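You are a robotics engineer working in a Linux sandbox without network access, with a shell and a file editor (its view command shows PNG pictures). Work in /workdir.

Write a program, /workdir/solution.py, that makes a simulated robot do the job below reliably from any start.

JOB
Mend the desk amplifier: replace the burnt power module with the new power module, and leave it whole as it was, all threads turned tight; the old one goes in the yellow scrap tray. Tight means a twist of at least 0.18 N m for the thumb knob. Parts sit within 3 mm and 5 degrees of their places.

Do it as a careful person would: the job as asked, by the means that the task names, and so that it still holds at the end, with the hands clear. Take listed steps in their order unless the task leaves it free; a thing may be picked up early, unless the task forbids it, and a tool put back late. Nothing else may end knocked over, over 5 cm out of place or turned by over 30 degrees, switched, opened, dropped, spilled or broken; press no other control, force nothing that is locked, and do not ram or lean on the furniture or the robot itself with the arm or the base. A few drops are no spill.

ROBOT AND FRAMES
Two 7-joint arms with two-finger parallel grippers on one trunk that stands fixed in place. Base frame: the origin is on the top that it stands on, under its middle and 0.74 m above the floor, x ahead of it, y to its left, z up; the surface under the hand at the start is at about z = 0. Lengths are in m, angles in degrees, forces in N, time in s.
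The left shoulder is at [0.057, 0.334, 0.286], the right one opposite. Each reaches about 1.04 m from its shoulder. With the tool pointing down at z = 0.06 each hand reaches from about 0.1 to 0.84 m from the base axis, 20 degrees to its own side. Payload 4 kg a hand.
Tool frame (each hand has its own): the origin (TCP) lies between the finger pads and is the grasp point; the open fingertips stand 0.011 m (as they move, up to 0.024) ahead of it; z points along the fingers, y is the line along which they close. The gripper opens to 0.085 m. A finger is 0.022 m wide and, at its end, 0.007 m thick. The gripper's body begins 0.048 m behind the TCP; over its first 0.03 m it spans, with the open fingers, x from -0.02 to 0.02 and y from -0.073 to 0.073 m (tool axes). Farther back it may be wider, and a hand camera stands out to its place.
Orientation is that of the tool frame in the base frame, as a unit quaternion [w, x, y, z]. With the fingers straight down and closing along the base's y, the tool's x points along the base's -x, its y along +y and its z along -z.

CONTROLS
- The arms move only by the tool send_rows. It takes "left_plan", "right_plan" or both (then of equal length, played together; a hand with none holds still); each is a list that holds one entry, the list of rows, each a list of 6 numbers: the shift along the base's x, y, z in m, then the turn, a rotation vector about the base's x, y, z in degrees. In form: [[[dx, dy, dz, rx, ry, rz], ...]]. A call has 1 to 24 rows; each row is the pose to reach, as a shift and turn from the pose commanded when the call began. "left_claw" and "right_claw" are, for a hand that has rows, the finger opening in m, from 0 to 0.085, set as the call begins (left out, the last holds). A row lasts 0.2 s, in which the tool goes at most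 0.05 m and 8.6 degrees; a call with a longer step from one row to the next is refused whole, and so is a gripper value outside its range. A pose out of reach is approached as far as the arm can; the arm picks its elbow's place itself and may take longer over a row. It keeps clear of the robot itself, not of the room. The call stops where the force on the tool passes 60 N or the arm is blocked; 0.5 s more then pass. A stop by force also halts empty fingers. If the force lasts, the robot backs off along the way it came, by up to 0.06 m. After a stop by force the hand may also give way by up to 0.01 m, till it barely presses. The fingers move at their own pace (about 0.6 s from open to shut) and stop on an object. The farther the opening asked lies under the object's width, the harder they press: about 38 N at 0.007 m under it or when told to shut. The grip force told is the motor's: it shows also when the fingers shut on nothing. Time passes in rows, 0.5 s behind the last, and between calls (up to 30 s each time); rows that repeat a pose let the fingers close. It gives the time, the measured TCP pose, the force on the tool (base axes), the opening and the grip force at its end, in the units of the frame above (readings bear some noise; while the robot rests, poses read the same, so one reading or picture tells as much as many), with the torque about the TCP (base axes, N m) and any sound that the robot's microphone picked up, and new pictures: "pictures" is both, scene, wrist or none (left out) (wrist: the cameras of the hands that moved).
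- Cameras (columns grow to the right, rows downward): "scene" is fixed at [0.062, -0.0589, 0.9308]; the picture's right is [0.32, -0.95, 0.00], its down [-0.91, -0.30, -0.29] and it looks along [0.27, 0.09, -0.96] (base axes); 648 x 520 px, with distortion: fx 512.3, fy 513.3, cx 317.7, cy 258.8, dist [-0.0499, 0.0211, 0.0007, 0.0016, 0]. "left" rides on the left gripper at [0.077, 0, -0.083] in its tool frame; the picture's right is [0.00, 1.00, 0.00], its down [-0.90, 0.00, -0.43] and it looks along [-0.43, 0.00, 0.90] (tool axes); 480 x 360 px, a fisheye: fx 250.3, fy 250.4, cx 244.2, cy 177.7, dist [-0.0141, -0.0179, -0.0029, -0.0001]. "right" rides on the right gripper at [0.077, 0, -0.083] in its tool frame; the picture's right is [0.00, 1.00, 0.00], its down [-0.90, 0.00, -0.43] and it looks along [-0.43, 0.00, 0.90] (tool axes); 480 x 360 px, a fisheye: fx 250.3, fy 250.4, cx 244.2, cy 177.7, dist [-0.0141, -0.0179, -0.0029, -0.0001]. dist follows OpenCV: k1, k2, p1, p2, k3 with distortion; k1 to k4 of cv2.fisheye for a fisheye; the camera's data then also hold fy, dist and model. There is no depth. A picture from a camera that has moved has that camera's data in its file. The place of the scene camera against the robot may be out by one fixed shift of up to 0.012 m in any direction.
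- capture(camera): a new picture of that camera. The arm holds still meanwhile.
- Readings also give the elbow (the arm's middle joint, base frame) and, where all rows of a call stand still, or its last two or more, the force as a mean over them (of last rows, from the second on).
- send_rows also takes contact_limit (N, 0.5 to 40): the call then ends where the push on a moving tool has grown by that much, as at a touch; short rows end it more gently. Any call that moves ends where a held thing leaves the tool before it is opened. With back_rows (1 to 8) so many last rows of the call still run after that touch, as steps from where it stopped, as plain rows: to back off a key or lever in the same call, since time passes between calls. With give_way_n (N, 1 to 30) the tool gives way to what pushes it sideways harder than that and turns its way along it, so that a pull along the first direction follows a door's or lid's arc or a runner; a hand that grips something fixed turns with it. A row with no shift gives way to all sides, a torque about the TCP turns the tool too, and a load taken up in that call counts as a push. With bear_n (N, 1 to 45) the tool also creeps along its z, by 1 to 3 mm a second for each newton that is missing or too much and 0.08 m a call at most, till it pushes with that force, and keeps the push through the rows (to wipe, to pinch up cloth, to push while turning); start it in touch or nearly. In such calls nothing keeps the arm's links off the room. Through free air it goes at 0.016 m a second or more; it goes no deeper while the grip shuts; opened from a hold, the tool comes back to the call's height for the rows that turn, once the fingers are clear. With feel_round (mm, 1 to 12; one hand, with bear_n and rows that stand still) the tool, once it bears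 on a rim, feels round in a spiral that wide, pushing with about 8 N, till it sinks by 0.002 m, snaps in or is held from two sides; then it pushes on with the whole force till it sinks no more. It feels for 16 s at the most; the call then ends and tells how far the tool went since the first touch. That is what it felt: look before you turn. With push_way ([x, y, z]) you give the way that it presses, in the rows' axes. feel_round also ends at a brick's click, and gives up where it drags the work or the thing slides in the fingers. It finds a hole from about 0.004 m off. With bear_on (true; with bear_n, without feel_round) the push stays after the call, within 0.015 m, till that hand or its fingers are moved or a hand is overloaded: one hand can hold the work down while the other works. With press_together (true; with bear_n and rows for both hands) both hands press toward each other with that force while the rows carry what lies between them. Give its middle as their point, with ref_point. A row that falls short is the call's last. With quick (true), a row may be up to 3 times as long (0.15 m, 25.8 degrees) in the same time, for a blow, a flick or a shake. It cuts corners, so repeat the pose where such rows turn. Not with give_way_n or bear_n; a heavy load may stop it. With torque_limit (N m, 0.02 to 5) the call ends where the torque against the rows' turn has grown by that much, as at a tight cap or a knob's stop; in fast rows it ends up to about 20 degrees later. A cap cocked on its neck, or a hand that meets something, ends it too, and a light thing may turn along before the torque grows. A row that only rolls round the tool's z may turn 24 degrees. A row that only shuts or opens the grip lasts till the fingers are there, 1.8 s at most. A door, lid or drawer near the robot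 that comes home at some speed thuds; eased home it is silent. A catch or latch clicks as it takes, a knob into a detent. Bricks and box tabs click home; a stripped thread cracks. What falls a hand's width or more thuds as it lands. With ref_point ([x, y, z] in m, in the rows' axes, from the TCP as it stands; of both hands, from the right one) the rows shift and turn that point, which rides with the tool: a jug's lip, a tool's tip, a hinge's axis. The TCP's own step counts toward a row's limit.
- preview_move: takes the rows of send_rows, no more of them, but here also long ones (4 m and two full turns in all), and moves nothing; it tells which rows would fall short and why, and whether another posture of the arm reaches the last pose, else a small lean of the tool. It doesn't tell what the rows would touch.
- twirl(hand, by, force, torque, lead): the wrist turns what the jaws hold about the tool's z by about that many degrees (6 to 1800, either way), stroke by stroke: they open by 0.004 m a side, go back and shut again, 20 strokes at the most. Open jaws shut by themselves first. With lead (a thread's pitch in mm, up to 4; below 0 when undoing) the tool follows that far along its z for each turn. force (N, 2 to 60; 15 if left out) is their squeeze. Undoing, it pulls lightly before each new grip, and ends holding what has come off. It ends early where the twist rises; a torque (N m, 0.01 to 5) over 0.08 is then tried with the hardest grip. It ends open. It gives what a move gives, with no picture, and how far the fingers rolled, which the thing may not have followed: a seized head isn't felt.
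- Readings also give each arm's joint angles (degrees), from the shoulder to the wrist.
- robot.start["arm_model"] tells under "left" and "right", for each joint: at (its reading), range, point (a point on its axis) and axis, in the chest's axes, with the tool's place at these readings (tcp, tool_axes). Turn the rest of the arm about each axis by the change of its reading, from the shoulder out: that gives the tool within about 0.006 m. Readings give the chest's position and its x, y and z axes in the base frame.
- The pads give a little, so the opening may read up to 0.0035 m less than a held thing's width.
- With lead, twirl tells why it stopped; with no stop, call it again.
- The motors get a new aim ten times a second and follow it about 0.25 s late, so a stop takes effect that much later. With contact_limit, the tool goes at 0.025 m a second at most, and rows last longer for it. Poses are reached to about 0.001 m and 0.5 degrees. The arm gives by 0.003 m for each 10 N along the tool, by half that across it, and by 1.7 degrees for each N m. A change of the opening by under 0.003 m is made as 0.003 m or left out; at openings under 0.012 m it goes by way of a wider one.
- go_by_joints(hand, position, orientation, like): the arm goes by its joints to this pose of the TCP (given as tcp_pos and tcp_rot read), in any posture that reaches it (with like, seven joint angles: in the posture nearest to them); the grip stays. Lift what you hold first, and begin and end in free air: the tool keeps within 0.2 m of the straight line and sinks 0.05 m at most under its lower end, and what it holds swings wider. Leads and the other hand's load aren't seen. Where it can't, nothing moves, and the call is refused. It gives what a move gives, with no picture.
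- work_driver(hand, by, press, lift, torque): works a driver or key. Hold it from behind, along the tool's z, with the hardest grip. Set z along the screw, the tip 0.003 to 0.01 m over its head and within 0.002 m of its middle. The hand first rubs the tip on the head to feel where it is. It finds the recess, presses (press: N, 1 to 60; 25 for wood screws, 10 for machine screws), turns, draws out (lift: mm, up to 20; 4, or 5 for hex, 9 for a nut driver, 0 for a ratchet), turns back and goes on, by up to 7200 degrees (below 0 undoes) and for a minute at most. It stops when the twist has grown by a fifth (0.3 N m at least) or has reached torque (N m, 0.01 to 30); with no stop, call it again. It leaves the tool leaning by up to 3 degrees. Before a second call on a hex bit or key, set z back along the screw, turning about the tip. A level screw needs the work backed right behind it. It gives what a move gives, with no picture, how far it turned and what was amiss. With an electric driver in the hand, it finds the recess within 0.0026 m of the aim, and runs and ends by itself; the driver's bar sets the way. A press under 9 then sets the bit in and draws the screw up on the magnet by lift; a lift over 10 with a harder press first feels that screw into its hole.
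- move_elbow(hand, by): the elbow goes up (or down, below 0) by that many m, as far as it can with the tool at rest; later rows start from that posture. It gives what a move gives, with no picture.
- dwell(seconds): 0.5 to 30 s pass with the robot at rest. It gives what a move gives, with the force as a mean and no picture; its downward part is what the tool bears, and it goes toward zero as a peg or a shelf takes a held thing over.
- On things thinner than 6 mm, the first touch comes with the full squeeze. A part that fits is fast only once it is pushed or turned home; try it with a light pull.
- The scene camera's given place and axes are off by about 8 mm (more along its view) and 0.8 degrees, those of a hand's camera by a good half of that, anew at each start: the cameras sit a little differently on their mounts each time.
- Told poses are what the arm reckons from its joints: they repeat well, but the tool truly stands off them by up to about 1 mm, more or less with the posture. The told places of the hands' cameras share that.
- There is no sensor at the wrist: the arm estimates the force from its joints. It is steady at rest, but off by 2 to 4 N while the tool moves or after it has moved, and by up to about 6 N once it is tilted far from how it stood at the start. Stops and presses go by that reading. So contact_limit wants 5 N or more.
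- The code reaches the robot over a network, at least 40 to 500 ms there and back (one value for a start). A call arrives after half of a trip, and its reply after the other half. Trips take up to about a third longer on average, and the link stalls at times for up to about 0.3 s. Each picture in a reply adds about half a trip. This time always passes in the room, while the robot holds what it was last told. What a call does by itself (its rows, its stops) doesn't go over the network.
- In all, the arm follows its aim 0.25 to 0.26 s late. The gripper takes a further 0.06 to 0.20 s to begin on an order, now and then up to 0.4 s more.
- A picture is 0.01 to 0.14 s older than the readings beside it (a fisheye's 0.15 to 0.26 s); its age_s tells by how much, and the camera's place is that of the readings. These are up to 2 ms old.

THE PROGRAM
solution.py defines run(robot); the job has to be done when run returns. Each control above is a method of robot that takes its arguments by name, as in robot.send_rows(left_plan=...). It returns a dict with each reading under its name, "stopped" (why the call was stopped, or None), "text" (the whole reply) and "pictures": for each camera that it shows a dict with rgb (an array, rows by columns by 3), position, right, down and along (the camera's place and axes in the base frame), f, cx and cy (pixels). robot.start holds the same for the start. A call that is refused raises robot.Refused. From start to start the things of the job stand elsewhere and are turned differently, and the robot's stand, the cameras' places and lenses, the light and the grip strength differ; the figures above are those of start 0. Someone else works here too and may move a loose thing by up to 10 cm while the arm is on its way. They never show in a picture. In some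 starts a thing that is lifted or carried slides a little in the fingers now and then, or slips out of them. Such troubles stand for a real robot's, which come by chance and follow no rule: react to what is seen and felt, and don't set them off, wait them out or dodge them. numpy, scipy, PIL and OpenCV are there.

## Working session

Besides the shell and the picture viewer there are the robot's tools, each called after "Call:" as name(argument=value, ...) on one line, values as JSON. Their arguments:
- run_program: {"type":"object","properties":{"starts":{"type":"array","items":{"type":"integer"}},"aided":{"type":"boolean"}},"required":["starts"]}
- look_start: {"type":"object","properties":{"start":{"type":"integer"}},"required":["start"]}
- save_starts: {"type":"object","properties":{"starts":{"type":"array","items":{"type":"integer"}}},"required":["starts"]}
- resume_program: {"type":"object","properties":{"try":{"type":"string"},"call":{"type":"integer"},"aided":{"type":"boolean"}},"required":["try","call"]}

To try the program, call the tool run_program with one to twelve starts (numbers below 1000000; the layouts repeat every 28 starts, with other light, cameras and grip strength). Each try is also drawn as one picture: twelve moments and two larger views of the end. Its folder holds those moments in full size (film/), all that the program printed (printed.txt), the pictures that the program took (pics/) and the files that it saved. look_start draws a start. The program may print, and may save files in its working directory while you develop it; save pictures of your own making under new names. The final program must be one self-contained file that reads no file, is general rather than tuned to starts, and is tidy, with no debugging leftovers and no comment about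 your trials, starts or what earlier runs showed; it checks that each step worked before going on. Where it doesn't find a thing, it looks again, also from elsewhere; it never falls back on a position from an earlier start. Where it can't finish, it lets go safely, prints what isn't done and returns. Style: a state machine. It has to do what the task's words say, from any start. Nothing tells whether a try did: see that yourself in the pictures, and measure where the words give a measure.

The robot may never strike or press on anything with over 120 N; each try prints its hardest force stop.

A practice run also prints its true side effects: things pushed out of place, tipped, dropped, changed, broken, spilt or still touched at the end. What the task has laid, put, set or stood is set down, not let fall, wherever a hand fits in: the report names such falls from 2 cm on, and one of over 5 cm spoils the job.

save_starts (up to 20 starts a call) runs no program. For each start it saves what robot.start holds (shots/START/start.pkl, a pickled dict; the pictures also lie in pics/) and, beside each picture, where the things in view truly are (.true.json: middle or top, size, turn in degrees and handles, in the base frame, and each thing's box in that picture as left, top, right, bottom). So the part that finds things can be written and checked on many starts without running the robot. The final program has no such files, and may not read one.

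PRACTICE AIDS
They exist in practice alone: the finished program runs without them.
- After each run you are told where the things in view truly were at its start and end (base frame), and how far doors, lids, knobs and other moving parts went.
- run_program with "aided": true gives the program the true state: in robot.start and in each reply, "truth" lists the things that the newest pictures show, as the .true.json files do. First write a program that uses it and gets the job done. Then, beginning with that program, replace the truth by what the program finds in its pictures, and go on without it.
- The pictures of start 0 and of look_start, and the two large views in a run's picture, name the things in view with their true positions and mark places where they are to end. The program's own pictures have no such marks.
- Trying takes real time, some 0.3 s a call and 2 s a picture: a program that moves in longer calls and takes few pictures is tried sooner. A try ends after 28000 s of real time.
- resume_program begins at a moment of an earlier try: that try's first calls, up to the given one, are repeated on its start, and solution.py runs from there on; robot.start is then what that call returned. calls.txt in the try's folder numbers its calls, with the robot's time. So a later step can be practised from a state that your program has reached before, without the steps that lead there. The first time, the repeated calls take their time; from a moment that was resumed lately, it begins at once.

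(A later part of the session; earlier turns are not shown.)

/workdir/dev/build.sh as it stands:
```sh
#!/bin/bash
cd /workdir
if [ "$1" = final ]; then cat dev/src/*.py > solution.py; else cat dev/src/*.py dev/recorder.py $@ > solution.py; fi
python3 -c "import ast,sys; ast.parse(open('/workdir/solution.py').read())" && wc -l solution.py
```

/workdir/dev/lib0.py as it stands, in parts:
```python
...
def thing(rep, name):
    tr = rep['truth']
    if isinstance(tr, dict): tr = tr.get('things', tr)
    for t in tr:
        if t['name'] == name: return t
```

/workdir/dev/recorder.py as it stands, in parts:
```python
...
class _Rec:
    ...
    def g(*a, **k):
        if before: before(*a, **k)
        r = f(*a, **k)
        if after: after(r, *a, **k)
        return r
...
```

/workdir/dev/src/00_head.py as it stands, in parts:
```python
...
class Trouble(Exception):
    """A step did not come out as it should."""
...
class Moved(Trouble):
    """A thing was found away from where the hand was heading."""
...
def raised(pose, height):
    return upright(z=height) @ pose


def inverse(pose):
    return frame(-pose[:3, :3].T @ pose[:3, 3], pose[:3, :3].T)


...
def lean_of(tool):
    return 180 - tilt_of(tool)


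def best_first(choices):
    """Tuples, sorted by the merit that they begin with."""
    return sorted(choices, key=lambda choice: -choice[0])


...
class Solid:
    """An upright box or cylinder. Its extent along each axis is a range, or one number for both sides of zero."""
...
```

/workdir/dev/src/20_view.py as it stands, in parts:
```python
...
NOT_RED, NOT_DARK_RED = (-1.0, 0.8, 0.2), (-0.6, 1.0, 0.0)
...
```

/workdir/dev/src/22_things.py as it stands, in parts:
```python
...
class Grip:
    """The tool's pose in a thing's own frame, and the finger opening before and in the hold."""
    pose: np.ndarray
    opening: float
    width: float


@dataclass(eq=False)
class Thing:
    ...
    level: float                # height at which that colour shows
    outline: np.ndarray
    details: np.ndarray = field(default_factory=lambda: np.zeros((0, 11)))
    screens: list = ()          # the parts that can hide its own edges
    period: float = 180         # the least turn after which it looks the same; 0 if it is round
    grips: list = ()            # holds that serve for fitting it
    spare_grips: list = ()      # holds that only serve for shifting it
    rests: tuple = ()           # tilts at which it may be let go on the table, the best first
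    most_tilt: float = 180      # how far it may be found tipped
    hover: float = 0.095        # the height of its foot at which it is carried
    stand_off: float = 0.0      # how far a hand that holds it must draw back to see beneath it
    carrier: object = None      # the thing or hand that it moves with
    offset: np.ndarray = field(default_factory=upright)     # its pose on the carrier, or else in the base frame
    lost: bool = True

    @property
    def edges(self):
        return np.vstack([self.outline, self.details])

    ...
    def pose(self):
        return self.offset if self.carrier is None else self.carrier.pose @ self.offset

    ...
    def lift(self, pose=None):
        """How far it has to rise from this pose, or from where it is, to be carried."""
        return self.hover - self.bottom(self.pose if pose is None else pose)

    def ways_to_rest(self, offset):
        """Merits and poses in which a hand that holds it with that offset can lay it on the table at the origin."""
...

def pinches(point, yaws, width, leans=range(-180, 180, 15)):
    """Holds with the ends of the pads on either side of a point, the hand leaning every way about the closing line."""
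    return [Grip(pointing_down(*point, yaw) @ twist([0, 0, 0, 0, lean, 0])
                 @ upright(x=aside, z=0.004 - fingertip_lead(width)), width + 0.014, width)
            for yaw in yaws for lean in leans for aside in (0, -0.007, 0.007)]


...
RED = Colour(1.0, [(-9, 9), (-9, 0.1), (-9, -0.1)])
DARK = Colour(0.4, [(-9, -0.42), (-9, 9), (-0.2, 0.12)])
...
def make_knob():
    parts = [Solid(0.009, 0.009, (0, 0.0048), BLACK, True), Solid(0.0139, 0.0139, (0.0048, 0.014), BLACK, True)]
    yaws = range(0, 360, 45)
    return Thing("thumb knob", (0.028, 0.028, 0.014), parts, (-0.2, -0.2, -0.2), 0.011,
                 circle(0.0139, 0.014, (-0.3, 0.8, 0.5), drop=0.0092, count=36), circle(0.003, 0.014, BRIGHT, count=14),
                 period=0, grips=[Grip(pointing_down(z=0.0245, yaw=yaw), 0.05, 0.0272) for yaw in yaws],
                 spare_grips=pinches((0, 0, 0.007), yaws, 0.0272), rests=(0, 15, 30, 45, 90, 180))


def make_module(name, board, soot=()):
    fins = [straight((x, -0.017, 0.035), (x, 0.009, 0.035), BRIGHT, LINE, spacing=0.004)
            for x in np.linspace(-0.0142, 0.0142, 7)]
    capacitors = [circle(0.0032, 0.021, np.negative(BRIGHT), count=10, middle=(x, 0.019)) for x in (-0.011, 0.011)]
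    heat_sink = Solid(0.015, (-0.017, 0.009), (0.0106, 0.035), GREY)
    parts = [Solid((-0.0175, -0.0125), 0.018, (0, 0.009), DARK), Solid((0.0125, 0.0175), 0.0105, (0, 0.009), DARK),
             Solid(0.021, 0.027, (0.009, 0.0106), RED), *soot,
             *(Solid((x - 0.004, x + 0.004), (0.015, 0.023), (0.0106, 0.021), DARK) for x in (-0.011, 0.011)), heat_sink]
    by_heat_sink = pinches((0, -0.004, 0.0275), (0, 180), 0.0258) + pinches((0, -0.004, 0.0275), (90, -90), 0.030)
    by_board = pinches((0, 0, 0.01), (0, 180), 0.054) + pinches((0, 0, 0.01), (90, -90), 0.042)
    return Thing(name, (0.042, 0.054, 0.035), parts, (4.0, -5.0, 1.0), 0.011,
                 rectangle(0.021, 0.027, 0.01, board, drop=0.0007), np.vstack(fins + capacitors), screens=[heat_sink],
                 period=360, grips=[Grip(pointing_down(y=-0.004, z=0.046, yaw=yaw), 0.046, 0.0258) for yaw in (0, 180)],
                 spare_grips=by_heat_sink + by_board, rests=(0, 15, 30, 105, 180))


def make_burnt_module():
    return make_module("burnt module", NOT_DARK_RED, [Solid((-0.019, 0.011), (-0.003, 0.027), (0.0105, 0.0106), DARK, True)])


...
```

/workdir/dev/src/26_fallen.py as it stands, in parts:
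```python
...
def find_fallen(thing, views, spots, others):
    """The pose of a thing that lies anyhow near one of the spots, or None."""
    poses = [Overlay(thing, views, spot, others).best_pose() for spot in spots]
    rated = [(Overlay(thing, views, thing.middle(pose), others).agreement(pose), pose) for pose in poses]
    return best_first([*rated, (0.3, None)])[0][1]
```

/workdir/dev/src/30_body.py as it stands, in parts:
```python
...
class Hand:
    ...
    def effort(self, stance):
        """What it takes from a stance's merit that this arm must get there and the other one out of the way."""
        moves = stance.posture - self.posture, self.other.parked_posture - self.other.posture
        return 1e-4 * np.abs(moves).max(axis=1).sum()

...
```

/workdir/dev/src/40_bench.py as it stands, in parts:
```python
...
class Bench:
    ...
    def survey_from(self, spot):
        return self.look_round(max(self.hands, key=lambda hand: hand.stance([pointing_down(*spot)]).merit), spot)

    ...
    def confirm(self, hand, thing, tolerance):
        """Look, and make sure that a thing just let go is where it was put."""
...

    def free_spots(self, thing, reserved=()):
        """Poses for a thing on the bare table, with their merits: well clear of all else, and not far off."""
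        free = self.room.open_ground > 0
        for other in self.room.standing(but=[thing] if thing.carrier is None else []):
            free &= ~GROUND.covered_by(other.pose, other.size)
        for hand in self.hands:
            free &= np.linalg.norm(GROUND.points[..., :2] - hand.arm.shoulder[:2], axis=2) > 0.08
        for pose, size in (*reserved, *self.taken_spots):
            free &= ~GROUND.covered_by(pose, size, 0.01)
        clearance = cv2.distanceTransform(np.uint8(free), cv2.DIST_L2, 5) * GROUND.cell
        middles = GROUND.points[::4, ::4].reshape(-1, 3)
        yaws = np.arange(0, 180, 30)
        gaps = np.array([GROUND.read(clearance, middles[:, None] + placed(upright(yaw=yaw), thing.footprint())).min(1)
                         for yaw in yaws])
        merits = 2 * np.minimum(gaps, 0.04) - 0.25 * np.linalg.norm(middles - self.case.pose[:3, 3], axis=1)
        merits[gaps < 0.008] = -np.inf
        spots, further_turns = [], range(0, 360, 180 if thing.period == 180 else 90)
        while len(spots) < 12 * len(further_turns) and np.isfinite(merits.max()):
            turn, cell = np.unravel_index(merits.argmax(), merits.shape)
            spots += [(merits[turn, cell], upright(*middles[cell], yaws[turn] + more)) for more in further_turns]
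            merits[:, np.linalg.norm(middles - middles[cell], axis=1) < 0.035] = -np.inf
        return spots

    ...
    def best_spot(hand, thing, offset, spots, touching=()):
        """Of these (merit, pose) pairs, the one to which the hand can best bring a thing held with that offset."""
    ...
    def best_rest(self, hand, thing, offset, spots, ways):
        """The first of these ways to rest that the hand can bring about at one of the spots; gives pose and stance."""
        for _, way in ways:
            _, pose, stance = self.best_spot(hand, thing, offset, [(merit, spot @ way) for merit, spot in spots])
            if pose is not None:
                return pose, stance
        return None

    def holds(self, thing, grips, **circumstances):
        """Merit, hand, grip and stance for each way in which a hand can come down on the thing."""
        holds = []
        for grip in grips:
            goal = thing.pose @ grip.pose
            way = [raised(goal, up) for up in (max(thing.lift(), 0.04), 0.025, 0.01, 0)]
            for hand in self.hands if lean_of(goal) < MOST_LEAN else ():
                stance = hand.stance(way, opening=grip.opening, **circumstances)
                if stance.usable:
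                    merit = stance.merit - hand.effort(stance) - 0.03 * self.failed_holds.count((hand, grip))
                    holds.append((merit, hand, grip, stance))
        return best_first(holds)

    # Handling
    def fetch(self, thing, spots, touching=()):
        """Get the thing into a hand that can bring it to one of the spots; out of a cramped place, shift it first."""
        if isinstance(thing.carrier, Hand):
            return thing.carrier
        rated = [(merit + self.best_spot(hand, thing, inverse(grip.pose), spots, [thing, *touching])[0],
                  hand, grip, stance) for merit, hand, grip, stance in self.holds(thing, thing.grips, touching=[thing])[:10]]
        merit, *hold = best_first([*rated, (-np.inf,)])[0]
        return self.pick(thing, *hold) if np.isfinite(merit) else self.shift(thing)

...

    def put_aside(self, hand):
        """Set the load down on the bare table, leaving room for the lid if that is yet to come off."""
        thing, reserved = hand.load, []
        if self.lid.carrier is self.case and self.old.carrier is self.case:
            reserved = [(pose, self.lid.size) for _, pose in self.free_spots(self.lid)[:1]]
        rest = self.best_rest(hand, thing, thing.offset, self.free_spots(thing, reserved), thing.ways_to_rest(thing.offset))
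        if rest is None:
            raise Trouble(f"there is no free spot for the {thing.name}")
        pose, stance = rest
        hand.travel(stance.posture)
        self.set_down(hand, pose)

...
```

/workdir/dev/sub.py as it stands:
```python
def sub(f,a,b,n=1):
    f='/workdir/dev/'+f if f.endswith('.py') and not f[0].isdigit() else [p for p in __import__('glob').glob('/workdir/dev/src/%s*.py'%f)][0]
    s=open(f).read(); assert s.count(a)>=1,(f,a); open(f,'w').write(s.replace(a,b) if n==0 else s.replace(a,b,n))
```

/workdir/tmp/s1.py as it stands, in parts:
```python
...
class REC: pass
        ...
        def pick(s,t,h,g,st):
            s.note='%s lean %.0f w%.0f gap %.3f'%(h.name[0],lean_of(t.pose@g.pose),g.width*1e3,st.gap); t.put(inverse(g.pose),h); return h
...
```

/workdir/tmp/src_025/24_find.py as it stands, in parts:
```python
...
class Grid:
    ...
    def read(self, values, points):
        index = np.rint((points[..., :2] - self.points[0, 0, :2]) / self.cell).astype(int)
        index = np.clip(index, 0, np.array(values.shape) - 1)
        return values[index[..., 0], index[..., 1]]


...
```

```bash
cd /workdir && cat dev/sub.py; awk 'length > 120 {print FILENAME": "FNR": "length}' dev/src/*.py; grep -n "ANYHOW\|view = \|\.rests\|FINGER_CORNERS\|last_hold\|taken_spots" dev/src/*.py; cat dev/mock.py | head -120
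```

```text
def sub(f,a,b,n=1):
    f='/workdir/dev/'+f if f.endswith('.py') and not f[0].isdigit() else [p for p in __import__('glob').glob('/workdir/dev/src/%s*.py'%f)][0]
    s=open(f).read(); assert s.count(a)>=1,(f,a); open(f,'w').write(s.replace(a,b) if n==0 else s.replace(a,b,n))
dev/src/22_things.py: 184: 121
dev/src/22_things.py: 194: 125
dev/src/40_bench.py: 240: 125
dev/src/40_bench.py: 316: 124
dev/src/20_view.py:167:ANYHOW = (0.02, 0.02, 0.02, 10, 10, 30)
dev/src/22_things.py:4:FINGER_CORNERS = (-0.011, 0, 0.0225), (0.011, 0, 0.0225)
dev/src/22_things.py:96:        for tilt in {wrapped(side * tilt) for tilt in self.rests for side in (-1, 1)}:
dev/src/22_things.py:100:            if lean_of(tool) < MOST_LEAN and placed(tool, FINGER_CORNERS)[:, 2].min() > -0.003:
dev/src/30_body.py:284:        view = View(picture, self)
dev/src/40_bench.py:40:        self.last_hold, self.failed_holds, self.taken_spots = None, [], []
dev/src/40_bench.py:135:        view = self.track(hand, thing)
dev/src/40_bench.py:180:        for pose, size in (*reserved, *self.taken_spots):
dev/src/40_bench.py:261:        self.last_hold = hand, grip
dev/src/40_bench.py:302:            self.taken_spots.append((pose, thing.size))
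dev/src/50_job.py:47:            self.failed_holds.append(self.last_hold)
dev/src/50_job.py:120:        view = self.look_at(self.case)
import pickle,time,sys,glob,json
exec(''.join(open(f).read() for f in sorted(glob.glob('/workdir/dev/src/*.py'))))
np.set_printoptions(precision=3,suppress=True,linewidth=200)
def truth(k):
    T={}
    for f in glob.glob(f'/workdir/shots/{k}/pics/*.true.json'):
        for t in json.load(open(f))['things']: T[t['name']]=t
    return T
class Fake:
    class Refused(Exception): pass
    def __init__(s,k):
        s.start=pickle.load(open(f'/workdir/shots/{k}/start.pkl','rb')); s.start['stopped']=None; s.st=dict(s.start); s.t=0; s.n=0
        s.arms={h:Arm(s.start,h) for h in HANDS}; s.mingap=np.ones(5)
    def setq(s,h,q):
        p=s.arms[h].chain(q)[2][0]; x,y,z,w=Rotation.from_matrix(p[:3,:3]).as_quat()
        s.st=dict(s.st); s.st.update({h+'_joint angles':list(q),h+'_tcp_pos':list(p[:3,3]),h+'_tcp_rot':[w,x,y,z],'stopped':None,'heard':None}); s.n+=1
        hand=[x for x in s.job.hands if x.name==h][0]
        if s.job.overviews: s.mingap=np.minimum(s.mingap,hand.gaps(np.array([q]),hand.other.posture,touching=s.job.room.things)[0])
    def go_by_joints(s,hand,position,orientation,like):
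        s.t+=0.9+np.abs(np.array(like)-s.st[hand+'_joint angles']).max()/20; s.setq(hand,np.array(like)); return s.st
    def send_rows(s,**kw):
        h='left' if 'left_plan' in kw else 'right'; rows=np.array(kw[h+'_plan'][0]); s.t+=0.7+0.2*len(rows)
        assert np.linalg.norm(np.diff(rows[:,:3],axis=0,prepend=0),axis=1).max()<0.05
        hand=[x for x in s.job.hands if x.name==h][0]
        q=np.array([s.st[h+'_joint angles']]); p0=s.arms[h].chain(q)[2][0]; stop=None
        if 'contact_limit' in kw and hand.load is not None:
            z=hand.load.pose[2,3]; floors=[f for f in s.floors(hand.load) if z+rows[-1,2]<f]
            if floors: rows=rows*max(0,(z-floors[0]))/-rows[-1,2]; stop='touch'
        for r in rows:
            g=frame(p0[:3,3]+r[:3],Rotation.from_rotvec(r[3:],degrees=True).as_matrix()@p0[:3,:3])
            for _ in range(2): q=s.arms[h].nearer(q,g[None])[0]
        assert s.arms[h].slack(q)[0]>0,('limit',q)
        s.setq(h,q[0]); s.st['stopped']=stop
        if kw.get('contact_limit',0)>15: s.st['heard']='snap'
        if h+'_claw' in kw: s.st[h+'_gripper_width']=kw[h+'_claw']+(0.012 if kw[h+'_claw']<0.0405 and kw[h+'_claw'] not in (hand.held_width+0.018,) else 0)
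        return s.st
    def floors(s,t):
        j=s.job
        if apart(t.pose,j.case.pose)<0.06: return [{'lid':0.042,'thumb knob':0.0735}.get(t.name,0.007)]
        return [0.004 if apart(t.pose,j.tray.pose)<0.04 else 0.0]
    def twirl(s,hand,by,**kw):
        s.st=dict(s.st); s.t+=200 if abs(by)>400 else 30
        s.st.update({'fingers rolled':2200*np.sign(by) if abs(by)>400 else by,'stopped':('come off' if by<0 else 'torque asked') if abs(by)>400 else None}); return s.st
def play(k,verbose=False,shift=None):
    T=truth(k); r=Fake(k); turned='leaflet' not in T
    P=lambda n: upright(*T[n]['centre'][:2],0,T[n]['yaw'])
    log=[]
    class J(Job):
        def notice(s,thing,views,near=False):
            if thing is s.case: s.case.put(P('amplifier lid'))
            if thing is s.new: s.new.put(P('new power module') if shift is None else shift)
            if thing is s.tray: s.tray.put(upright(0.05,-0.195,0,90) if turned else P('yellow scrap tray'))
            return True
        def calibrate(s,hand,views): s.look_round(hand,(*s.case.pose[:2,3],0.14),count=3); hand.calibrated=True
        def map_ground(s):
            x,y=GROUND.points[...,0],GROUND.points[...,1]
            bare=((x<0.35)&(y>-0.38)&(y<0.42)&((x>-0.05)|(abs(y)>0.25))) if turned else ((x>-0.05)&(y>-0.42)&(y<0.38)&~GROUND.covered_by(P('leaflet'),(0.42,0.193)))
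            bare&=(np.hypot(x-0.02,y)>0.06)
            i,o=(cv2.distanceTransform(np.uint8(m),cv2.DIST_L2,5) for m in (bare,~bare)); s.room.open_ground=(i-o)*GROUND.cell
        def track(s,hand,thing): pass
        def confirm(s,*a): pass
        def pick(s,t,h,g,st):
            log.append('%s:%s%s %.3f'%(t.name.split()[0],h.name[0],'' if g in t.grips else '*',st.gap)); return super().pick(t,h,g,st)
        def set_down(s,h,p,c=None):
            log.append('>(%.2f %.2f)'%tuple(p[:2,3])); return super().set_down(h,p,c)
        def straddle_knob(s,*a):
            h=super().straddle_knob(*a); log.append('tw:'+h.name[0]); return h
    Hand.look=lambda s: None
    flip=iter([1,0]*99); globals()['share_tinted']=lambda *a: next(flip)
    job=r.job=J(r); t=time.time(); job.run()
    print(k,'sim %.0f calls %d cpu %.1f'%(r.t,r.n,time.time()-t),r.mingap,' '.join(log))
if __name__=='__main__':
    for k in map(int,sys.argv[1:]): play(k)
```

```bash
cd /workdir && cat > tmp/a.py <<'EOF'
exec(open('/workdir/dev/sub.py').read())
sub('20', 'ANYHOW = (0.02, 0.02, 0.02, 10, 10, 30)\n', '')
sub('22', '''    parts = [Solid((-0.0175, -0.0125), 0.018, (0, 0.009), DARK), Solid((0.0125, 0.0175), 0.0105, (0, 0.009), DARK),
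             Solid(0.021, 0.027, (0.009, 0.0106), RED), *soot,
             *(Solid((x - 0.004, x + 0.004), (0.015, 0.023), (0.0106, 0.021), DARK) for x in (-0.011, 0.011)), heat_sink]
''', '''    cans = [Solid((x - 0.004, x + 0.004), (0.015, 0.023), (0.0106, 0.021), DARK) for x in (-0.011, 0.011)]
    parts = [Solid((-0.0175, -0.0125), 0.018, (0, 0.009), DARK), Solid((0.0125, 0.0175), 0.0105, (0, 0.009), DARK),
             Solid(0.021, 0.027, (0.009, 0.0106), RED), *soot, *cans, heat_sink]
''')
sub('22', '''    return make_module("burnt module", NOT_DARK_RED, [Solid((-0.019, 0.011), (-0.003, 0.027), (0.0105, 0.0106), DARK, True)])
''', '''    soot = Solid((-0.019, 0.011), (-0.003, 0.027), (0.0105, 0.0106), DARK, True)
    return make_module("burnt module", NOT_DARK_RED, [soot])
''')
sub('22', '''    most_tilt: float = 180      # how far it may be found tipped
''', '''    most_tilt: float = 180      # how far it may be found tipped
    least_agreement: float = 0.3    # with the pictures, for a fallen thing to count as found
''')
sub('22', '''spare_grips=pinches((0, 0, 0.007), yaws, 0.0272), rests=(0, 15, 30, 45, 90, 180))''',
 '''spare_grips=pinches((0, 0, 0.007), yaws, 0.0272), rests=(0, 15, 30, 45, 90, 180),
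                 least_agreement=0.45)''')
sub('26', '(0.3, None)', '(thing.least_agreement, None)')
sub('40', '''        rated = [(merit + self.best_spot(hand, thing, inverse(grip.pose), spots, [thing, *touching])[0],
                  hand, grip, stance) for merit, hand, grip, stance in self.holds(thing, thing.grips, touching=[thing])[:10]]
''', '''        holds = self.holds(thing, thing.grips, touching=[thing])[:10]
        rated = [(merit + self.best_spot(hand, thing, inverse(grip.pose), spots, [thing, *touching])[0],
                  hand, grip, stance) for merit, hand, grip, stance in holds]
''')
sub('40', '''        rest = self.best_rest(hand, thing, thing.offset, self.free_spots(thing, reserved), thing.ways_to_rest(thing.offset))
''', '''        spots = self.free_spots(thing, reserved)
        rest = self.best_rest(hand, thing, thing.offset, spots, thing.ways_to_rest(thing.offset))
''')
EOF
python3 tmp/a.py && awk 'length > 120 {print FILENAME": "FNR": "length}' dev/src/*.py; time python3 dev/mock.py 0 2 7 16 21 26; dev/build.sh
```

```text
The amplifier is mended.
0 sim 729 calls 138 cpu 6.2 [0.038 0.035 0.063 0.01  0.048] tw:l >(0.38 -0.04) lid:l 0.063 >(0.36 -0.17) burnt:r 0.043 >(0.25 0.20) new:l 0.036 lid:l 0.029 thumb:l 0.015 tw:r
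While trying to plug the new module in: the fingers did not close on the new module as they should.
While trying to plug the new module in: the new module was shifted to where it can be gripped.
1970 solution.pyTraceback (most recent call last):
  File "/workdir/dev/mock.py", line 73, in <module>
    for k in map(int,sys.argv[1:]): play(k)
                                    ~~~~^^^
  File "/workdir/dev/mock.py", line 70, in play
    job=r.job=J(r); t=time.time(); job.run()
                                   ~~~~~~~^^
  File "<string>", line 1674, in run
  File "<string>", line 1691, in recover
  File "<string>", line 1385, in search
  File "<string>", line 1372, in make_out
  File "<string>", line 990, in find_fallen
  File "<string>", line 905, in likely_spots
  File "<string>", line 887, in likeness
  File "<string>", line 742, in project
AttributeError: 'NoneType' object has no attribute 'colours'

real	0m29.188s
user	0m28.249s
sys	0m0.226s
```

```bash
cd /workdir && cat > tmp/a.py <<'EOF'
exec(open('/workdir/dev/sub.py').read())
sub('mock.py', '''s.st[h+'_gripper_width']=kw[h+'_claw']+(0.012 if kw[h+'_claw']<0.0405 and kw[h+'_claw'] not in (hand.held_width+0.018,) else 0)''',
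 '''s.st[h+'_gripper_width']=kw[h+'_claw']+(0.012 if any(f.name=='take' for f in __import__('traceback').extract_stack()) else 0)''')
sub('mock.py', '''        def confirm(s,*a): pass
''', '''        def confirm(s,*a): pass
        def search(s,t): t.lost=False; log.append('SEARCH'); s.survey_from((*t.pose[:2,3],0.2))
''')
sub('mock.py', """'' if g in t.grips else '*',st.gap""", """'' if g in t.grips else '*(w%.0f lean%.0f z%.0f)'%(g.width*1e3,lean_of(t.pose@g.pose),g.pose[2,3]*1e3),st.gap""")
sub('mock.py', """if thing is s.new: s.new.put""", """if thing is s.new and s.new.lost and not any('*' in l for l in log): s.new.put""")
EOF
python3 tmp/a.py; time python3 dev/mock.py 2 7 16 21 26 9 14 25; grep -n "pick new\|shifted" runs/018_start2/trace.txt runs/020_start14/trace.txt runs/022_start*/trace.txt runs/019*/trace.txt| cut -c1-220; grep -n -A22 "def fetch" tmp/src_025/40_bench.py
```

```text
While trying to plug the new module in: the new module was shifted to where it can be gripped.
The amplifier is mended.
2 sim 785 calls 153 cpu 15.3 [0.029 0.038 0.029 0.01  0.029] tw:l >(0.21 0.08) lid:l 0.063 >(0.24 -0.23) burnt:r 0.043 >(0.25 0.20) new:l*(w54 lean15 z23) 0.010 >(0.12 -0.18) SEARCH new:l 0.033 lid:l 0.029 thumb:l 0.014 tw:l
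The amplifier is mended.
7 sim 747 calls 133 cpu 5.8 [0.036 0.027 0.03  0.01  0.041] tw:r >(0.08 0.16) lid:r 0.063 >(0.21 -0.10) burnt:l 0.043 >(0.05 -0.20) new:r 0.036 lid:r 0.026 thumb:r 0.014 tw:r
The amplifier is mended.
16 sim 738 calls 134 cpu 5.5 [0.039 0.036 0.013 0.01  0.018] tw:r >(0.26 0.06) lid:r 0.048 >(0.10 0.14) burnt:r 0.043 >(0.25 0.20) new:l 0.036 lid:r 0.025 thumb:r 0.015 tw:r
The amplifier is mended.
21 sim 753 calls 142 cpu 5.9 [0.028 0.039 0.008 0.01  0.017] tw:l >(0.21 -0.18) lid:r 0.063 >(0.21 0.13) burnt:l 0.043 >(0.05 -0.20) new:r 0.008 lid:r 0.029 thumb:l 0.014 tw:l
The amplifier is mended.
26 sim 735 calls 138 cpu 5.2 [0.029 0.038 0.008 0.01  0.018] tw:l >(0.13 -0.14) lid:l 0.016 >(0.24 -0.22) burnt:r 0.036 >(0.25 0.20) new:l 0.036 lid:l 0.029 thumb:l 0.015 tw:l
While trying to plug the new module in: the new module was shifted to where it can be gripped.
While trying to plug the new module in: the new module was shifted to where it can be gripped.
While trying to plug the new module in: the new module was shifted to where it can be gripped.
The amplifier is mended.
9 sim 898 calls 199 cpu 37.0 [0.03  0.026 0.016 0.01  0.011] tw:l >(0.15 0.07) lid:l 0.063 >(0.21 -0.17) burnt:r 0.043 >(0.25 0.20) new:l*(w30 lean15 z43) 0.010 >(0.36 -0.10) SEARCH new:l*(w42 lean0 z27) 0.010 >(0.36 -0.10) SEARCH new:l*(w54 lean0 z25) 0.011 >(0.36 -0.10) SEARCH new:l 0.036 lid:l 0.029 thumb:l 0.014 tw:r
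While trying to plug the new module in: the new module was shifted to where it can be gripped.
The amplifier is mended.
14 sim 804 calls 163 cpu 14.0 [0.027 0.032 0.036 0.01  0.037] tw:l >(0.12 -0.13) lid:l 0.063 >(0.24 -0.19) burnt:r 0.043 >(0.25 0.20) new:r*(w54 lean30 z26) 0.011 >(0.13 0.14) SEARCH new:r 0.018 lid:l 0.029 thumb:l 0.014 tw:r
While trying to plug the new module in: the new module was shifted to where it can be gripped.
The amplifier is mended.
25 sim 790 calls 157 cpu 14.7 [0.038 0.039 0.035 0.01  0.041] tw:l >(0.10 -0.13) lid:l 0.059 >(0.27 -0.18) burnt:r 0.043 >(0.25 0.20) new:r*(w30 lean30 z40) 0.010 >(0.13 0.11) SEARCH new:r 0.036 lid:l 0.029 thumb:l 0.014 tw:r
runs/022_start11/trace.txt:38:[106 439s]   pick new module right (0.2301 -0.1363 0.0000) y130.3 t0.0 err(0.5 -0.5 0.0) 0 tilt 0 grip (0.0000 -0.0040 0.0460) y-0.0 t0.0 gap 0.036
runs/022_start11/trace.txt:44:[124 482s]   pick new module left (0.1508 -0.0977 0.0000) y141.7 t0.0 err(-0.3 0.7 0.0) -0 tilt 0 grip (0.0000 -0.0040 0.0460) y-90.0 t14.0 gap 0.023
runs/022_start11/trace.txt:51:>>> While trying to plug the new module in: the new module was shifted to where it can be gripped.
runs/022_start11/trace.txt:53:[143 520s]   pick new module left (0.2120 -0.1200 0.0000) y-180.0 t0.0 err(-1.0 -0.0 0.0) 0 tilt 0 grip (0.0000 -0.0040 0.0460) y180.0 t0.0 gap 0.011
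runs/022_start16/trace.txt:39:[104 397s]   pick new module left (0.2533 -0.2401 0.0000) y133.1 t0.0 err(-0.4 2.7 0.0) 0 tilt 0 grip (0.0000 -0.0040 0.0460) y180.0 t0.0 gap 0.036
runs/022_start21/trace.txt:38:[109 458s]   pick new module right (-0.0030 0.0954 0.0000) y103.1 t0.0 err(0.6 0.9 0.0) 0 tilt 0 grip (0.0000 -0.0040 0.0460) y180.0 t0.0 gap 0.008
runs/022_start21/trace.txt:43:[121 484s]   pick new module right (0.0869 0.1007 0.0000) y94.5 t0.0 err(-0.3 -0.8 0.0) -1 tilt 0 grip (0.0000 -0.0040 0.0460) y180.0 t0.0 gap 0.015
runs/022_start28/trace.txt:36:[105 420s]   pick new module left (0.2085 -0.1748 0.0000) y-38.3 t0.0 err(-0.7 -1.5 0.0) -0 tilt 0 grip (0.0000 -0.0040 0.0460) y180.0 t0.0 gap 0.036
runs/022_start29/trace.txt:36:[99 395s]   pick new module left (0.2361 -0.3153 0.0000) y-95.4 t0.0 err(0.2 1.1 0.0) -0 tilt 0 grip (0.0000 -0.0040 0.0460) y180.0 t0.0 gap 0.031
runs/022_start30/trace.txt:38:[106 427s]   pick new module left (0.0668 -0.2232 0.0000) y94.9 t0.0 err(-3.3 -0.6 0.0) 1 tilt 0 grip (0.0000 -0.0040 0.0460) y180.0 t14.0 gap 0.008
runs/022_start30/trace.txt:46:>>> While trying to plug the new module in: the new module was shifted to where it can be gripped.
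runs/022_start30/trace.txt:48:[130 473s]   pick new module left (0.0918 -0.1920 0.0000) y90.3 t0.0 err(0.0 1.2 0.0) 0 tilt 0 grip (0.0000 -0.0040 0.0460) y180.0 t0.0 gap 0.018
runs/022_start31/trace.txt:38:[107 461s]   pick new module left (0.0407 -0.1500 0.0000) y-159.5 t0.0 err(-0.5 3.4 0.0) -0 tilt 0 grip (0.0000 -0.0040 0.0460) y180.0 t0.0 gap 0.036
runs/022_start32/trace.txt:38:[106 405s]   pick new module left (0.0762 -0.1998 0.0000) y151.5 t0.0 err(0.8 0.2 0.0) 1 tilt 0 grip (0.0000 -0.0040 0.0460) y180.0 t0.0 gap 0.015
runs/022_start33/trace.txt:38:[107 423s]   pick new module left (0.2197 -0.1534 0.0000) y-97.6 t0.0 err(0.3 0.7 0.0) 0 tilt 0 grip (0.0000 -0.0040 0.0460) y180.0 t0.0 gap 0.036
runs/022_start34/trace.txt:41:[112 455s]   pick new module left (0.1208 -0.1369 0.0000) y-88.7 t0.0 err(-0.1 -0.2 0.0) 0 tilt 0 grip (0.0000 -0.0040 0.0460) y180.0 t0.0 gap 0.032
runs/022_start35/trace.txt:36:[102 414s]   pick new module right (0.2197 0.2903 0.0000) y117.5 t0.0 err(1.8 0.5 0.0) -0 tilt 0 grip (0.0000 -0.0040 0.0460) y-0.0 t0.0 gap 0.036
runs/022_start35/trace.txt:45:[127 469s]   pick new module right (0.2435 0.2565 0.0000) y155.0 t0.0 err(0.6 -0.2 0.0) 1 tilt 0 grip (0.0000 -0.0040 0.0460) y180.0 t0.0 gap 0.036
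runs/022_start9/trace.txt:37:[106 422s]   pick new module left (0.0926 -0.0625 0.0000) y-165.1 t0.0 err(0.3 -0.6 0.0) -0 tilt 0 grip (0.0000 -0.0040 0.0460) y-90.0 t14.0 gap 0.025
runs/022_start9/trace.txt:45:>>> While trying to plug the new module in: the new module was shifted to where it can be gripped.
runs/022_start9/trace.txt:47:[132 465s]   pick new module right (0.1402 0.1191 0.0000) y-179.7 t0.0 err(-1.2 1.9 0.0) 0 tilt 0 grip (0.0000 -0.0040 0.0460) y-0.0 t0.0 gap 0.036
217:    def fetch(self, thing, spots, touching=()):
218-        """Get the thing into a hand that can bring it to one of the spots; out of a cramped place, in two moves."""
219-        if isinstance(thing.carrier, Hand):
220-            return thing.carrier
221-        choice = self.best_grip(thing, thing.grips, spots, [thing, *touching])
222-        if choice is not None:
223-            return self.pick(thing, *choice)
224-        choice = self.best_grip(thing, [*thing.grips, *thing.spare_grips], self.free_spots(thing), [thing])
225-        if choice is None:
226-            raise Trouble(f"no hand can get at the {thing.name}")
227-        self.put_aside(self.pick(thing, *choice))
228-        raise Moved(f"the {thing.name} was shifted to where it can be gripped")
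229-
230-    def pick(self, thing, hand, grip, stance):
231-        def goal():
232-            return thing.pose @ grip.pose
233-
234-        self.last_hold = hand, grip
235-        hand.set_fingers(grip.opening)
236-        hand.travel(stance.posture)
237-        self.home_in(hand, thing, goal, [(0, thing.lift()), (0, LAST_LOOK)])
238-        self.come_down(hand, goal(), thing)
239-        hand.take(thing, grip, thing.pose)
real	1m44.265s
user	1m42.008s
sys	0m0.496s
grep: runs/018_start2/trace.txt: No such file or directory
grep: runs/020_start14/trace.txt: No such file or directory
grep: runs/019*/trace.txt: No such file or directory
```

```bash
cd /workdir && cat > tmp/a.py <<'EOF'
exec(open('/workdir/dev/sub.py').read())
sub('22', '''    opening: float
    width: float

''', '''    opening: float
    width: float
    merit: float = 0.0

''')
sub('22', '''def pinches(point, yaws, width, leans=range(-180, 180, 15)):''', '''def pinches(point, yaws, width, leans=range(-180, 180, 15), merit=0.0):''')
sub('22', '''width + 0.014, width)
''', '''width + 0.014, width, merit - abs(aside))
''')
sub('22', '''    by_board = pinches((0, 0, 0.01), (0, 180), 0.054) + pinches((0, 0, 0.01), (90, -90), 0.042)
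''', '''    by_board = [grip for yaws, width in (((0, 180), 0.054), ((90, -90), 0.042))
                for grip in pinches((0, 0, 0.01), yaws, width, merit=-0.05)]
''')
sub('40', '''    def free_spots(self, thing, reserved=()):
        """Poses for a thing on the bare table, with their merits: well clear of all else, and not far off."""
        free = self.room.open_ground > 0
''', '''    def free_spots(self, thing):
        """Merits and poses for a thing on the bare table: not far off, clear of all else and of the lid's spot."""
        free, reserved = self.room.open_ground > 0, []
        if thing is not self.lid and self.lid.carrier is self.case and self.old.carrier is self.case:
            reserved = [(pose, self.lid.size) for _, pose in self.free_spots(self.lid)[:1]]
''')
sub('40', '''    def holds(self, thing, grips, **circumstances):
        """Merit, hand, grip and stance for each way in which a hand can come down on the thing."""
        holds = []
        for grip in grips:
            goal = thing.pose @ grip.pose
            way = [raised(goal, up) for up in (max(thing.lift(), 0.04), 0.025, 0.01, 0)]
''', '''    def holds(self, thing, pose, grips, **circumstances):
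        """Merit, hand, grip and stance for each way in which a hand can come down on a thing in that pose."""
        holds = []
        for grip in grips:
            goal = pose @ grip.pose
            way = [raised(goal, up) for up in (max(thing.lift(pose), 0.04), 0.025, 0.01, 0)]
''')
sub('40', '''                    merit = stance.merit - hand.effort(stance) - 0.03 * self.failed_holds.count((hand, grip))
                    holds.append((merit, hand, grip, stance))
        return best_first(holds)
''', '''                    doubt = 0.03 * self.failed_holds.count((hand, grip))
                    holds.append((grip.merit + stance.merit - hand.effort(stance) - doubt, hand, grip, stance))
        return holds
''')
s=open('/workdir/dev/src/40_bench.py').read()
a=s.index("        holds = self.holds(thing, thing.grips, touching=[thing])[:10]"); b=s.index("    def pick(self")
s=s[:a]+'''        onward = {(hand, grip): self.best_spot(hand, thing, inverse(grip.pose), spots, [thing, *touching])[0]
                  for hand in self.hands for grip in thing.grips}

        def useful_holds(pose):
            return best_first((merit + onward[hand, grip], hand, grip, stance)
                              for merit, hand, grip, stance in self.holds(thing, pose, thing.grips, touching=[thing])
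                              if np.isfinite(onward[hand, grip]))

        holds = useful_holds(thing.pose)
        if not holds:
            self.shift(thing, [(merit + hold[0], pose) for merit, pose in self.free_spots(thing)
                               for hold in useful_holds(pose)[:1]])
        return self.pick(thing, *holds[0][1:])

    def shift(self, thing, spots):
        """Move a thing to one of the spots, on the way turning it as near upright as the arm allows; always raises."""
        was_astray = thing.astray
        moves = [(merit + way[0], hand, grip, stance, way)
                 for merit, hand, grip, stance in self.holds(thing, thing.pose, thing.spare_grips, closely=True)
                 for way in thing.ways_to_rest(inverse(grip.pose))]
        for _, hand, grip, stance, way in best_first(moves):
            if self.best_rest(hand, thing, inverse(grip.pose), spots, [way]):
                self.put_aside(self.pick(thing, hand, grip, stance), spots)
                thing.lost = was_astray
                raise Moved(f"the {thing.name} was shifted to where it can be gripped")
        raise Trouble(f"no hand can get at the {thing.name}")

'''+s[b:]
a=s.index("    def put_aside(self, hand):"); b=s.index("        if rest is None:")
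s=s[:a]+'''    def put_aside(self, hand, preferred=()):
        """Set the load down on the bare table, on one of the preferred spots if the hand gets there."""
        thing = hand.load
        ways = thing.ways_to_rest(thing.offset)
        rest = (self.best_rest(hand, thing, thing.offset, preferred, ways)
                or self.best_rest(hand, thing, thing.offset, self.free_spots(thing), ways))
'''+s[b:]
open('/workdir/dev/src/40_bench.py','w').write(s)
sub('50', 'self.shift(thing)', 'self.shift(thing, self.free_spots(thing))')
EOF
python3 tmp/a.py; awk 'length > 120 {print FILENAME": "FNR": "length}' dev/src/*.py; time python3 dev/mock.py 2 9 14 25 0 21; grep -n "holds\|shift(" tmp/s1.py
```

```text
While trying to plug the new module in: the new module was shifted to where it can be gripped.
The amplifier is mended.
2 sim 760 calls 150 cpu 19.1 [0.029 0.033 0.042 0.01  0.029] tw:l >(0.21 0.08) lid:l 0.063 >(0.24 -0.23) burnt:r 0.043 >(0.25 0.20) new:r*(w26 lean30 z47) 0.010 >(0.13 0.13) new:r 0.031 lid:l 0.029 thumb:l 0.014 tw:l
While trying to plug the new module in: the new module was shifted to where it can be gripped.
The amplifier is mended.
9 sim 783 calls 159 cpu 20.5 [0.029 0.026 0.016 0.01  0.011] tw:l >(0.15 0.07) lid:l 0.063 >(0.21 -0.17) burnt:r 0.043 >(0.25 0.20) new:l*(w30 lean15 z43) 0.010 >(0.12 0.14) new:r 0.036 lid:l 0.028 thumb:l 0.014 tw:l
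While trying to plug the new module in: the new module was shifted to where it can be gripped.
The amplifier is mended.
14 sim 774 calls 152 cpu 17.8 [0.027 0.038 0.038 0.01  0.037] tw:l >(0.12 -0.13) lid:l 0.063 >(0.24 -0.19) burnt:r 0.043 >(0.25 0.20) new:r*(w26 lean30 z47) 0.010 >(0.13 0.18) new:r 0.036 lid:l 0.029 thumb:l 0.014 tw:l
While trying to plug the new module in: the new module was shifted to where it can be gripped.
The amplifier is mended.
25 sim 765 calls 152 cpu 19.1 [0.038 0.039 0.035 0.01  0.026] tw:l >(0.10 -0.13) lid:l 0.059 >(0.27 -0.18) burnt:r 0.043 >(0.25 0.20) new:r*(w30 lean30 z43) 0.010 >(0.09 0.11) new:r 0.036 lid:l 0.029 thumb:l 0.014 tw:r
The amplifier is mended.
0 sim 729 calls 138 cpu 7.2 [0.038 0.035 0.063 0.01  0.048] tw:l >(0.38 -0.04) lid:l 0.063 >(0.36 -0.17) burnt:r 0.043 >(0.25 0.20) new:l 0.036 lid:l 0.029 thumb:l 0.015 tw:r
The amplifier is mended.
21 sim 753 calls 142 cpu 7.3 [0.028 0.039 0.008 0.01  0.017] tw:l >(0.21 -0.18) lid:r 0.063 >(0.21 0.13) burnt:l 0.043 >(0.05 -0.20) new:r 0.008 lid:r 0.029 thumb:l 0.014 tw:l
24:                try: j.shift(t)
real	1m31.786s
user	1m29.550s
sys	0m0.512s
```

```bash
cd /workdir && sed -i 's/j.shift(t)/j.shift(t, j.free_spots(t))/' tmp/s1.py && dev/build.sh
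```

```text
1981 solution.py
```

Call:
run_program(starts=[58,37,42,53,36,38], aided=true)

```text
start 58: the program ran to its end; ended at 761 s after 214 calls; force stops 0; side effects: none; picture: runs/027_start58/film.png
truly, at the start (base frame, m): amplifier case middle [0.207, -0.037, 0.04], turned -9.0 degrees; amplifier lid middle [0.207, -0.036, 0.055], turned -9.0 degrees; new power module middle [0.066, -0.22, 0.018], turned 94.0 degrees; thumb knob middle [0.207, -0.036, 0.075], turned -9.0 degrees; scrap tray top [0.25, 0.195, 0.004], turned -90.0 degrees; leaflet middle [0.463, -0.019, 0.133], turned -98.0 degrees; yellow scrap tray middle [0.25, 0.195, 0.012], turned -90.0 degrees; lid middle [0.42, 0.47, 0.23], turned -70.0 degrees; water bottle middle [0.42, 0.47, 0.127], turned -70.0 degrees
truly, at the end (base frame, m): amplifier case middle [0.207, -0.037, 0.04], turned -9.0 degrees; amplifier lid middle [0.207, -0.037, 0.055], turned -9.0 degrees; thumb knob middle [0.207, -0.037, 0.075], turned -110.0 degrees; burnt power module middle [0.251, 0.196, 0.022], turned 1.0 degrees; scrap tray top [0.25, 0.195, 0.004], turned -90.0 degrees
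While trying to plug the new module in: the new module was shifted to where it can be gripped.
The amplifier is mended.

start 37: the program ran to its end; ended at 1795 s after 490 calls; force stops 0; side effects: none; picture: runs/027_start37/film.png
truly, at the start (base frame, m): amplifier case middle [0.258, 0.008, 0.04], turned -117.0 degrees; amplifier lid middle [0.259, 0.008, 0.055], turned -117.0 degrees; new power module middle [0.093, -0.063, 0.018], turned -165.0 degrees; thumb knob middle [0.259, 0.008, 0.075], turned -117.0 degrees; scrap tray top [0.25, 0.195, 0.004], turned -90.0 degrees; leaflet middle [0.502, 0.102, 0.133], turned -82.0 degrees; lid middle [0.42, 0.47, 0.23], turned -70.0 degrees; yellow scrap tray middle [0.25, 0.195, 0.012], turned -90.0 degrees; water bottle middle [0.42, 0.47, 0.127], turned -70.0 degrees; mug middle [0.28, 0.48, 0.068], turned -120.0 degrees; parts bin middle [0.62, 0.5, 0.083], turned -90.0 degrees
truly, at the end (base frame, m): amplifier case middle [0.258, 0.008, 0.04], turned -117.0 degrees; amplifier lid middle [0.211, -0.169, 0.013], turned 150.0 degrees; new power module middle [0.36, -0.1, 0.019], turned -26.0 degrees; thumb knob middle [0.152, 0.072, 0.007], turned -179.0 degrees; burnt power module middle [0.25, 0.196, 0.022], turned 0.0 degrees; scrap tray top [0.25, 0.195, 0.004], turned -90.0 degrees
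truly, parts that move: kitchen scale tare button slides from 0 (shut) to 2 (open) mm: -0 at the start, -0 to -0 on the way, -0 at the end; top desk drawer slides from 0 (shut) to 360 (open) mm: 0 at the start, 0 to 0 on the way, 0 at the end
While trying to put the burnt module into the scrap tray: the burnt module slipped out of the fingers.
While trying to put the burnt module into the scrap tray: the burnt module was shifted to where it can be gripped.
While trying to plug the new module in: the new module was shifted to where it can be gripped.
While trying to plug the new module in: the new module slipped out of the fingers.
While trying to plug the new module in: the new module was let go before it stood upright.
While trying to plug the new module in: the fingers did not close on the new module as they should.
While trying to plug the new module in: the new module was let go before it stood upright.
While trying to plug the new module in: the new module was let go before it stood upright.
While trying to plug the new module in: the fingers met something above the new module.
While trying to plug the new module in: the fingers met something above the new module.
While trying to plug the new module in: the fingers met something above the new module.
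While trying to plug the new module in: the fingers met something above the new module.
While trying to plug the new module in: the fingers met something above the new module.
While trying to plug the new module in: the fingers met something above the new module.
Not done: plug the new module in; put the lid back on; set the thumb knob on its stud; turn the thumb knob tight.

start 42: the program ran to its end; ended at 794 s after 205 calls; force stops 0; side effects: none; picture: runs/027_start42/film.png
truly, at the start (base frame, m): amplifier case middle [0.181, 0.006, 0.04], turned -80.0 degrees; amplifier lid middle [0.181, 0.006, 0.055], turned -80.0 degrees; new power module middle [0.11, -0.228, 0.018], turned 68.0 degrees; thumb knob middle [0.181, 0.006, 0.075], turned -80.0 degrees; scrap tray top [0.25, 0.195, 0.004], turned -90.0 degrees; leaflet middle [0.444, -0.107, 0.133], turned -76.0 degrees; lid middle [0.42, 0.47, 0.23], turned -70.0 degrees; yellow scrap tray middle [0.25, 0.195, 0.012], turned -90.0 degrees; water bottle middle [0.42, 0.47, 0.127], turned -70.0 degrees; mug middle [0.28, 0.48, 0.068], turned -120.0 degrees
truly, at the end (base frame, m): amplifier case middle [0.18, 0.005, 0.04], turned -80.0 degrees; amplifier lid middle [0.18, 0.005, 0.055], turned -80.0 degrees; thumb knob middle [0.18, 0.005, 0.075], turned -101.0 degrees; burnt power module middle [0.25, 0.195, 0.022], turned -45.0 degrees; scrap tray top [0.25, 0.195, 0.004], turned -90.0 degrees
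truly, parts that move: kitchen scale tare button slides from 0 (shut) to 2 (open) mm: -0 at the start, -0 to -0 on the way, -0 at the end
While trying to plug the new module in: the new module stands elsewhere now.
While trying to plug the new module in: the new module stands elsewhere now.
The amplifier is mended.

start 53: the program ran to its end; ended at 728 s after 201 calls; force stops 0; side effects: none; picture: runs/027_start53/film.png
truly, at the start (base frame, m): amplifier case middle [0.193, -0.02, 0.04], turned -68.0 degrees; amplifier lid middle [0.194, -0.02, 0.055], turned -68.0 degrees; new power module middle [0.17, -0.311, 0.018], turned -96.0 degrees; thumb knob middle [0.194, -0.02, 0.075], turned -68.0 degrees; scrap tray top [0.25, 0.195, 0.004], turned -90.0 degrees; leaflet middle [0.471, 0.006, 0.133], turned -75.0 degrees; yellow scrap tray middle [0.25, 0.195, 0.012], turned -90.0 degrees; water bottle middle [0.42, 0.47, 0.127], turned -70.0 degrees; mug middle [0.28, 0.48, 0.068], turned -120.0 degrees
truly, at the end (base frame, m): amplifier case middle [0.194, -0.02, 0.04], turned -68.0 degrees; amplifier lid middle [0.194, -0.02, 0.055], turned -68.0 degrees; new power module middle [0.209, -0.057, 0.025], turned -68.0 degrees; thumb knob middle [0.194, -0.02, 0.075], turned -48.0 degrees; burnt power module middle [0.25, 0.196, 0.022], turned -45.0 degrees; scrap tray top [0.25, 0.195, 0.004], turned -90.0 degrees
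While trying to plug the new module in: the new module was shifted to where it can be gripped.
The amplifier is mended.

start 36: the program ran to its end; ended at 761 s after 194 calls; force stops 0; side effects: none; picture: runs/027_start36/film.png
truly, at the start (base frame, m): amplifier case middle [0.203, 0.017, 0.04], turned -117.0 degrees; amplifier lid middle [0.203, 0.017, 0.055], turned -117.0 degrees; new power module middle [0.247, -0.168, 0.018], turned 34.0 degrees; thumb knob middle [0.203, 0.017, 0.075], turned -117.0 degrees; scrap tray top [0.25, 0.195, 0.004], turned -90.0 degrees; leaflet middle [0.494, 0.071, 0.133], turned -111.0 degrees; lid middle [0.42, 0.47, 0.23], turned -70.0 degrees; water bottle middle [0.42, 0.47, 0.127], turned -70.0 degrees; yellow scrap tray middle [0.25, 0.195, 0.012], turned -90.0 degrees; mug middle [0.28, 0.48, 0.068], turned -120.0 degrees
truly, at the end (base frame, m): amplifier case middle [0.202, 0.017, 0.04], turned -117.0 degrees; amplifier lid middle [0.203, 0.017, 0.055], turned -117.0 degrees; new power module middle [0.185, -0.019, 0.025], turned -116.0 degrees; thumb knob middle [0.203, 0.017, 0.075], turned 171.0 degrees; burnt power module middle [0.25, 0.195, 0.022], turned 179.0 degrees; scrap tray top [0.25, 0.195, 0.004], turned -90.0 degrees
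truly, parts that move: kitchen scale tare button slides from 0 (shut) to 2 (open) mm: -0 at the start, -0 to -0 on the way, -0 at the end
The amplifier is mended.

start 38: the program ran to its end; ended at 764 s after 192 calls; force stops 0; side effects: none; picture: runs/027_start38/film.png
truly, at the start (base frame, m): amplifier case middle [0.206, 0.01, 0.04], turned -126.0 degrees; amplifier lid middle [0.207, 0.01, 0.055], turned -126.0 degrees; new power module middle [0.182, -0.135, 0.018], turned 80.0 degrees; thumb knob middle [0.207, 0.01, 0.075], turned -126.0 degrees; scrap tray top [0.25, 0.195, 0.004], turned -90.0 degrees; lid middle [0.42, 0.47, 0.23], turned -70.0 degrees; water bottle middle [0.42, 0.47, 0.127], turned -70.0 degrees; leaflet middle [0.472, 0.041, 0.133], turned -82.0 degrees; parts bin middle [0.62, 0.5, 0.083], turned -90.0 degrees; yellow scrap tray middle [0.25, 0.195, 0.012], turned -90.0 degrees; mug middle [0.28, 0.48, 0.068], turned -120.0 degrees; yellow mini breadboard middle [0.685, 0.53, 0.028], turned -78.0 degrees
truly, at the end (base frame, m): amplifier case middle [0.205, 0.011, 0.04], turned -127.0 degrees; amplifier lid middle [0.206, 0.011, 0.055], turned -127.0 degrees; new power module middle [0.181, -0.021, 0.025], turned -127.0 degrees; thumb knob middle [0.205, 0.011, 0.075], turned 134.0 degrees; burnt power module middle [0.25, 0.195, 0.022], turned 180.0 degrees; scrap tray top [0.25, 0.195, 0.004], turned -90.0 degrees
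truly, parts that move: kitchen scale tare button slides from 0 (shut) to 2 (open) mm: -0 at the start, -0 to -0 on the way, -0 at the end
The amplifier is mended.
```

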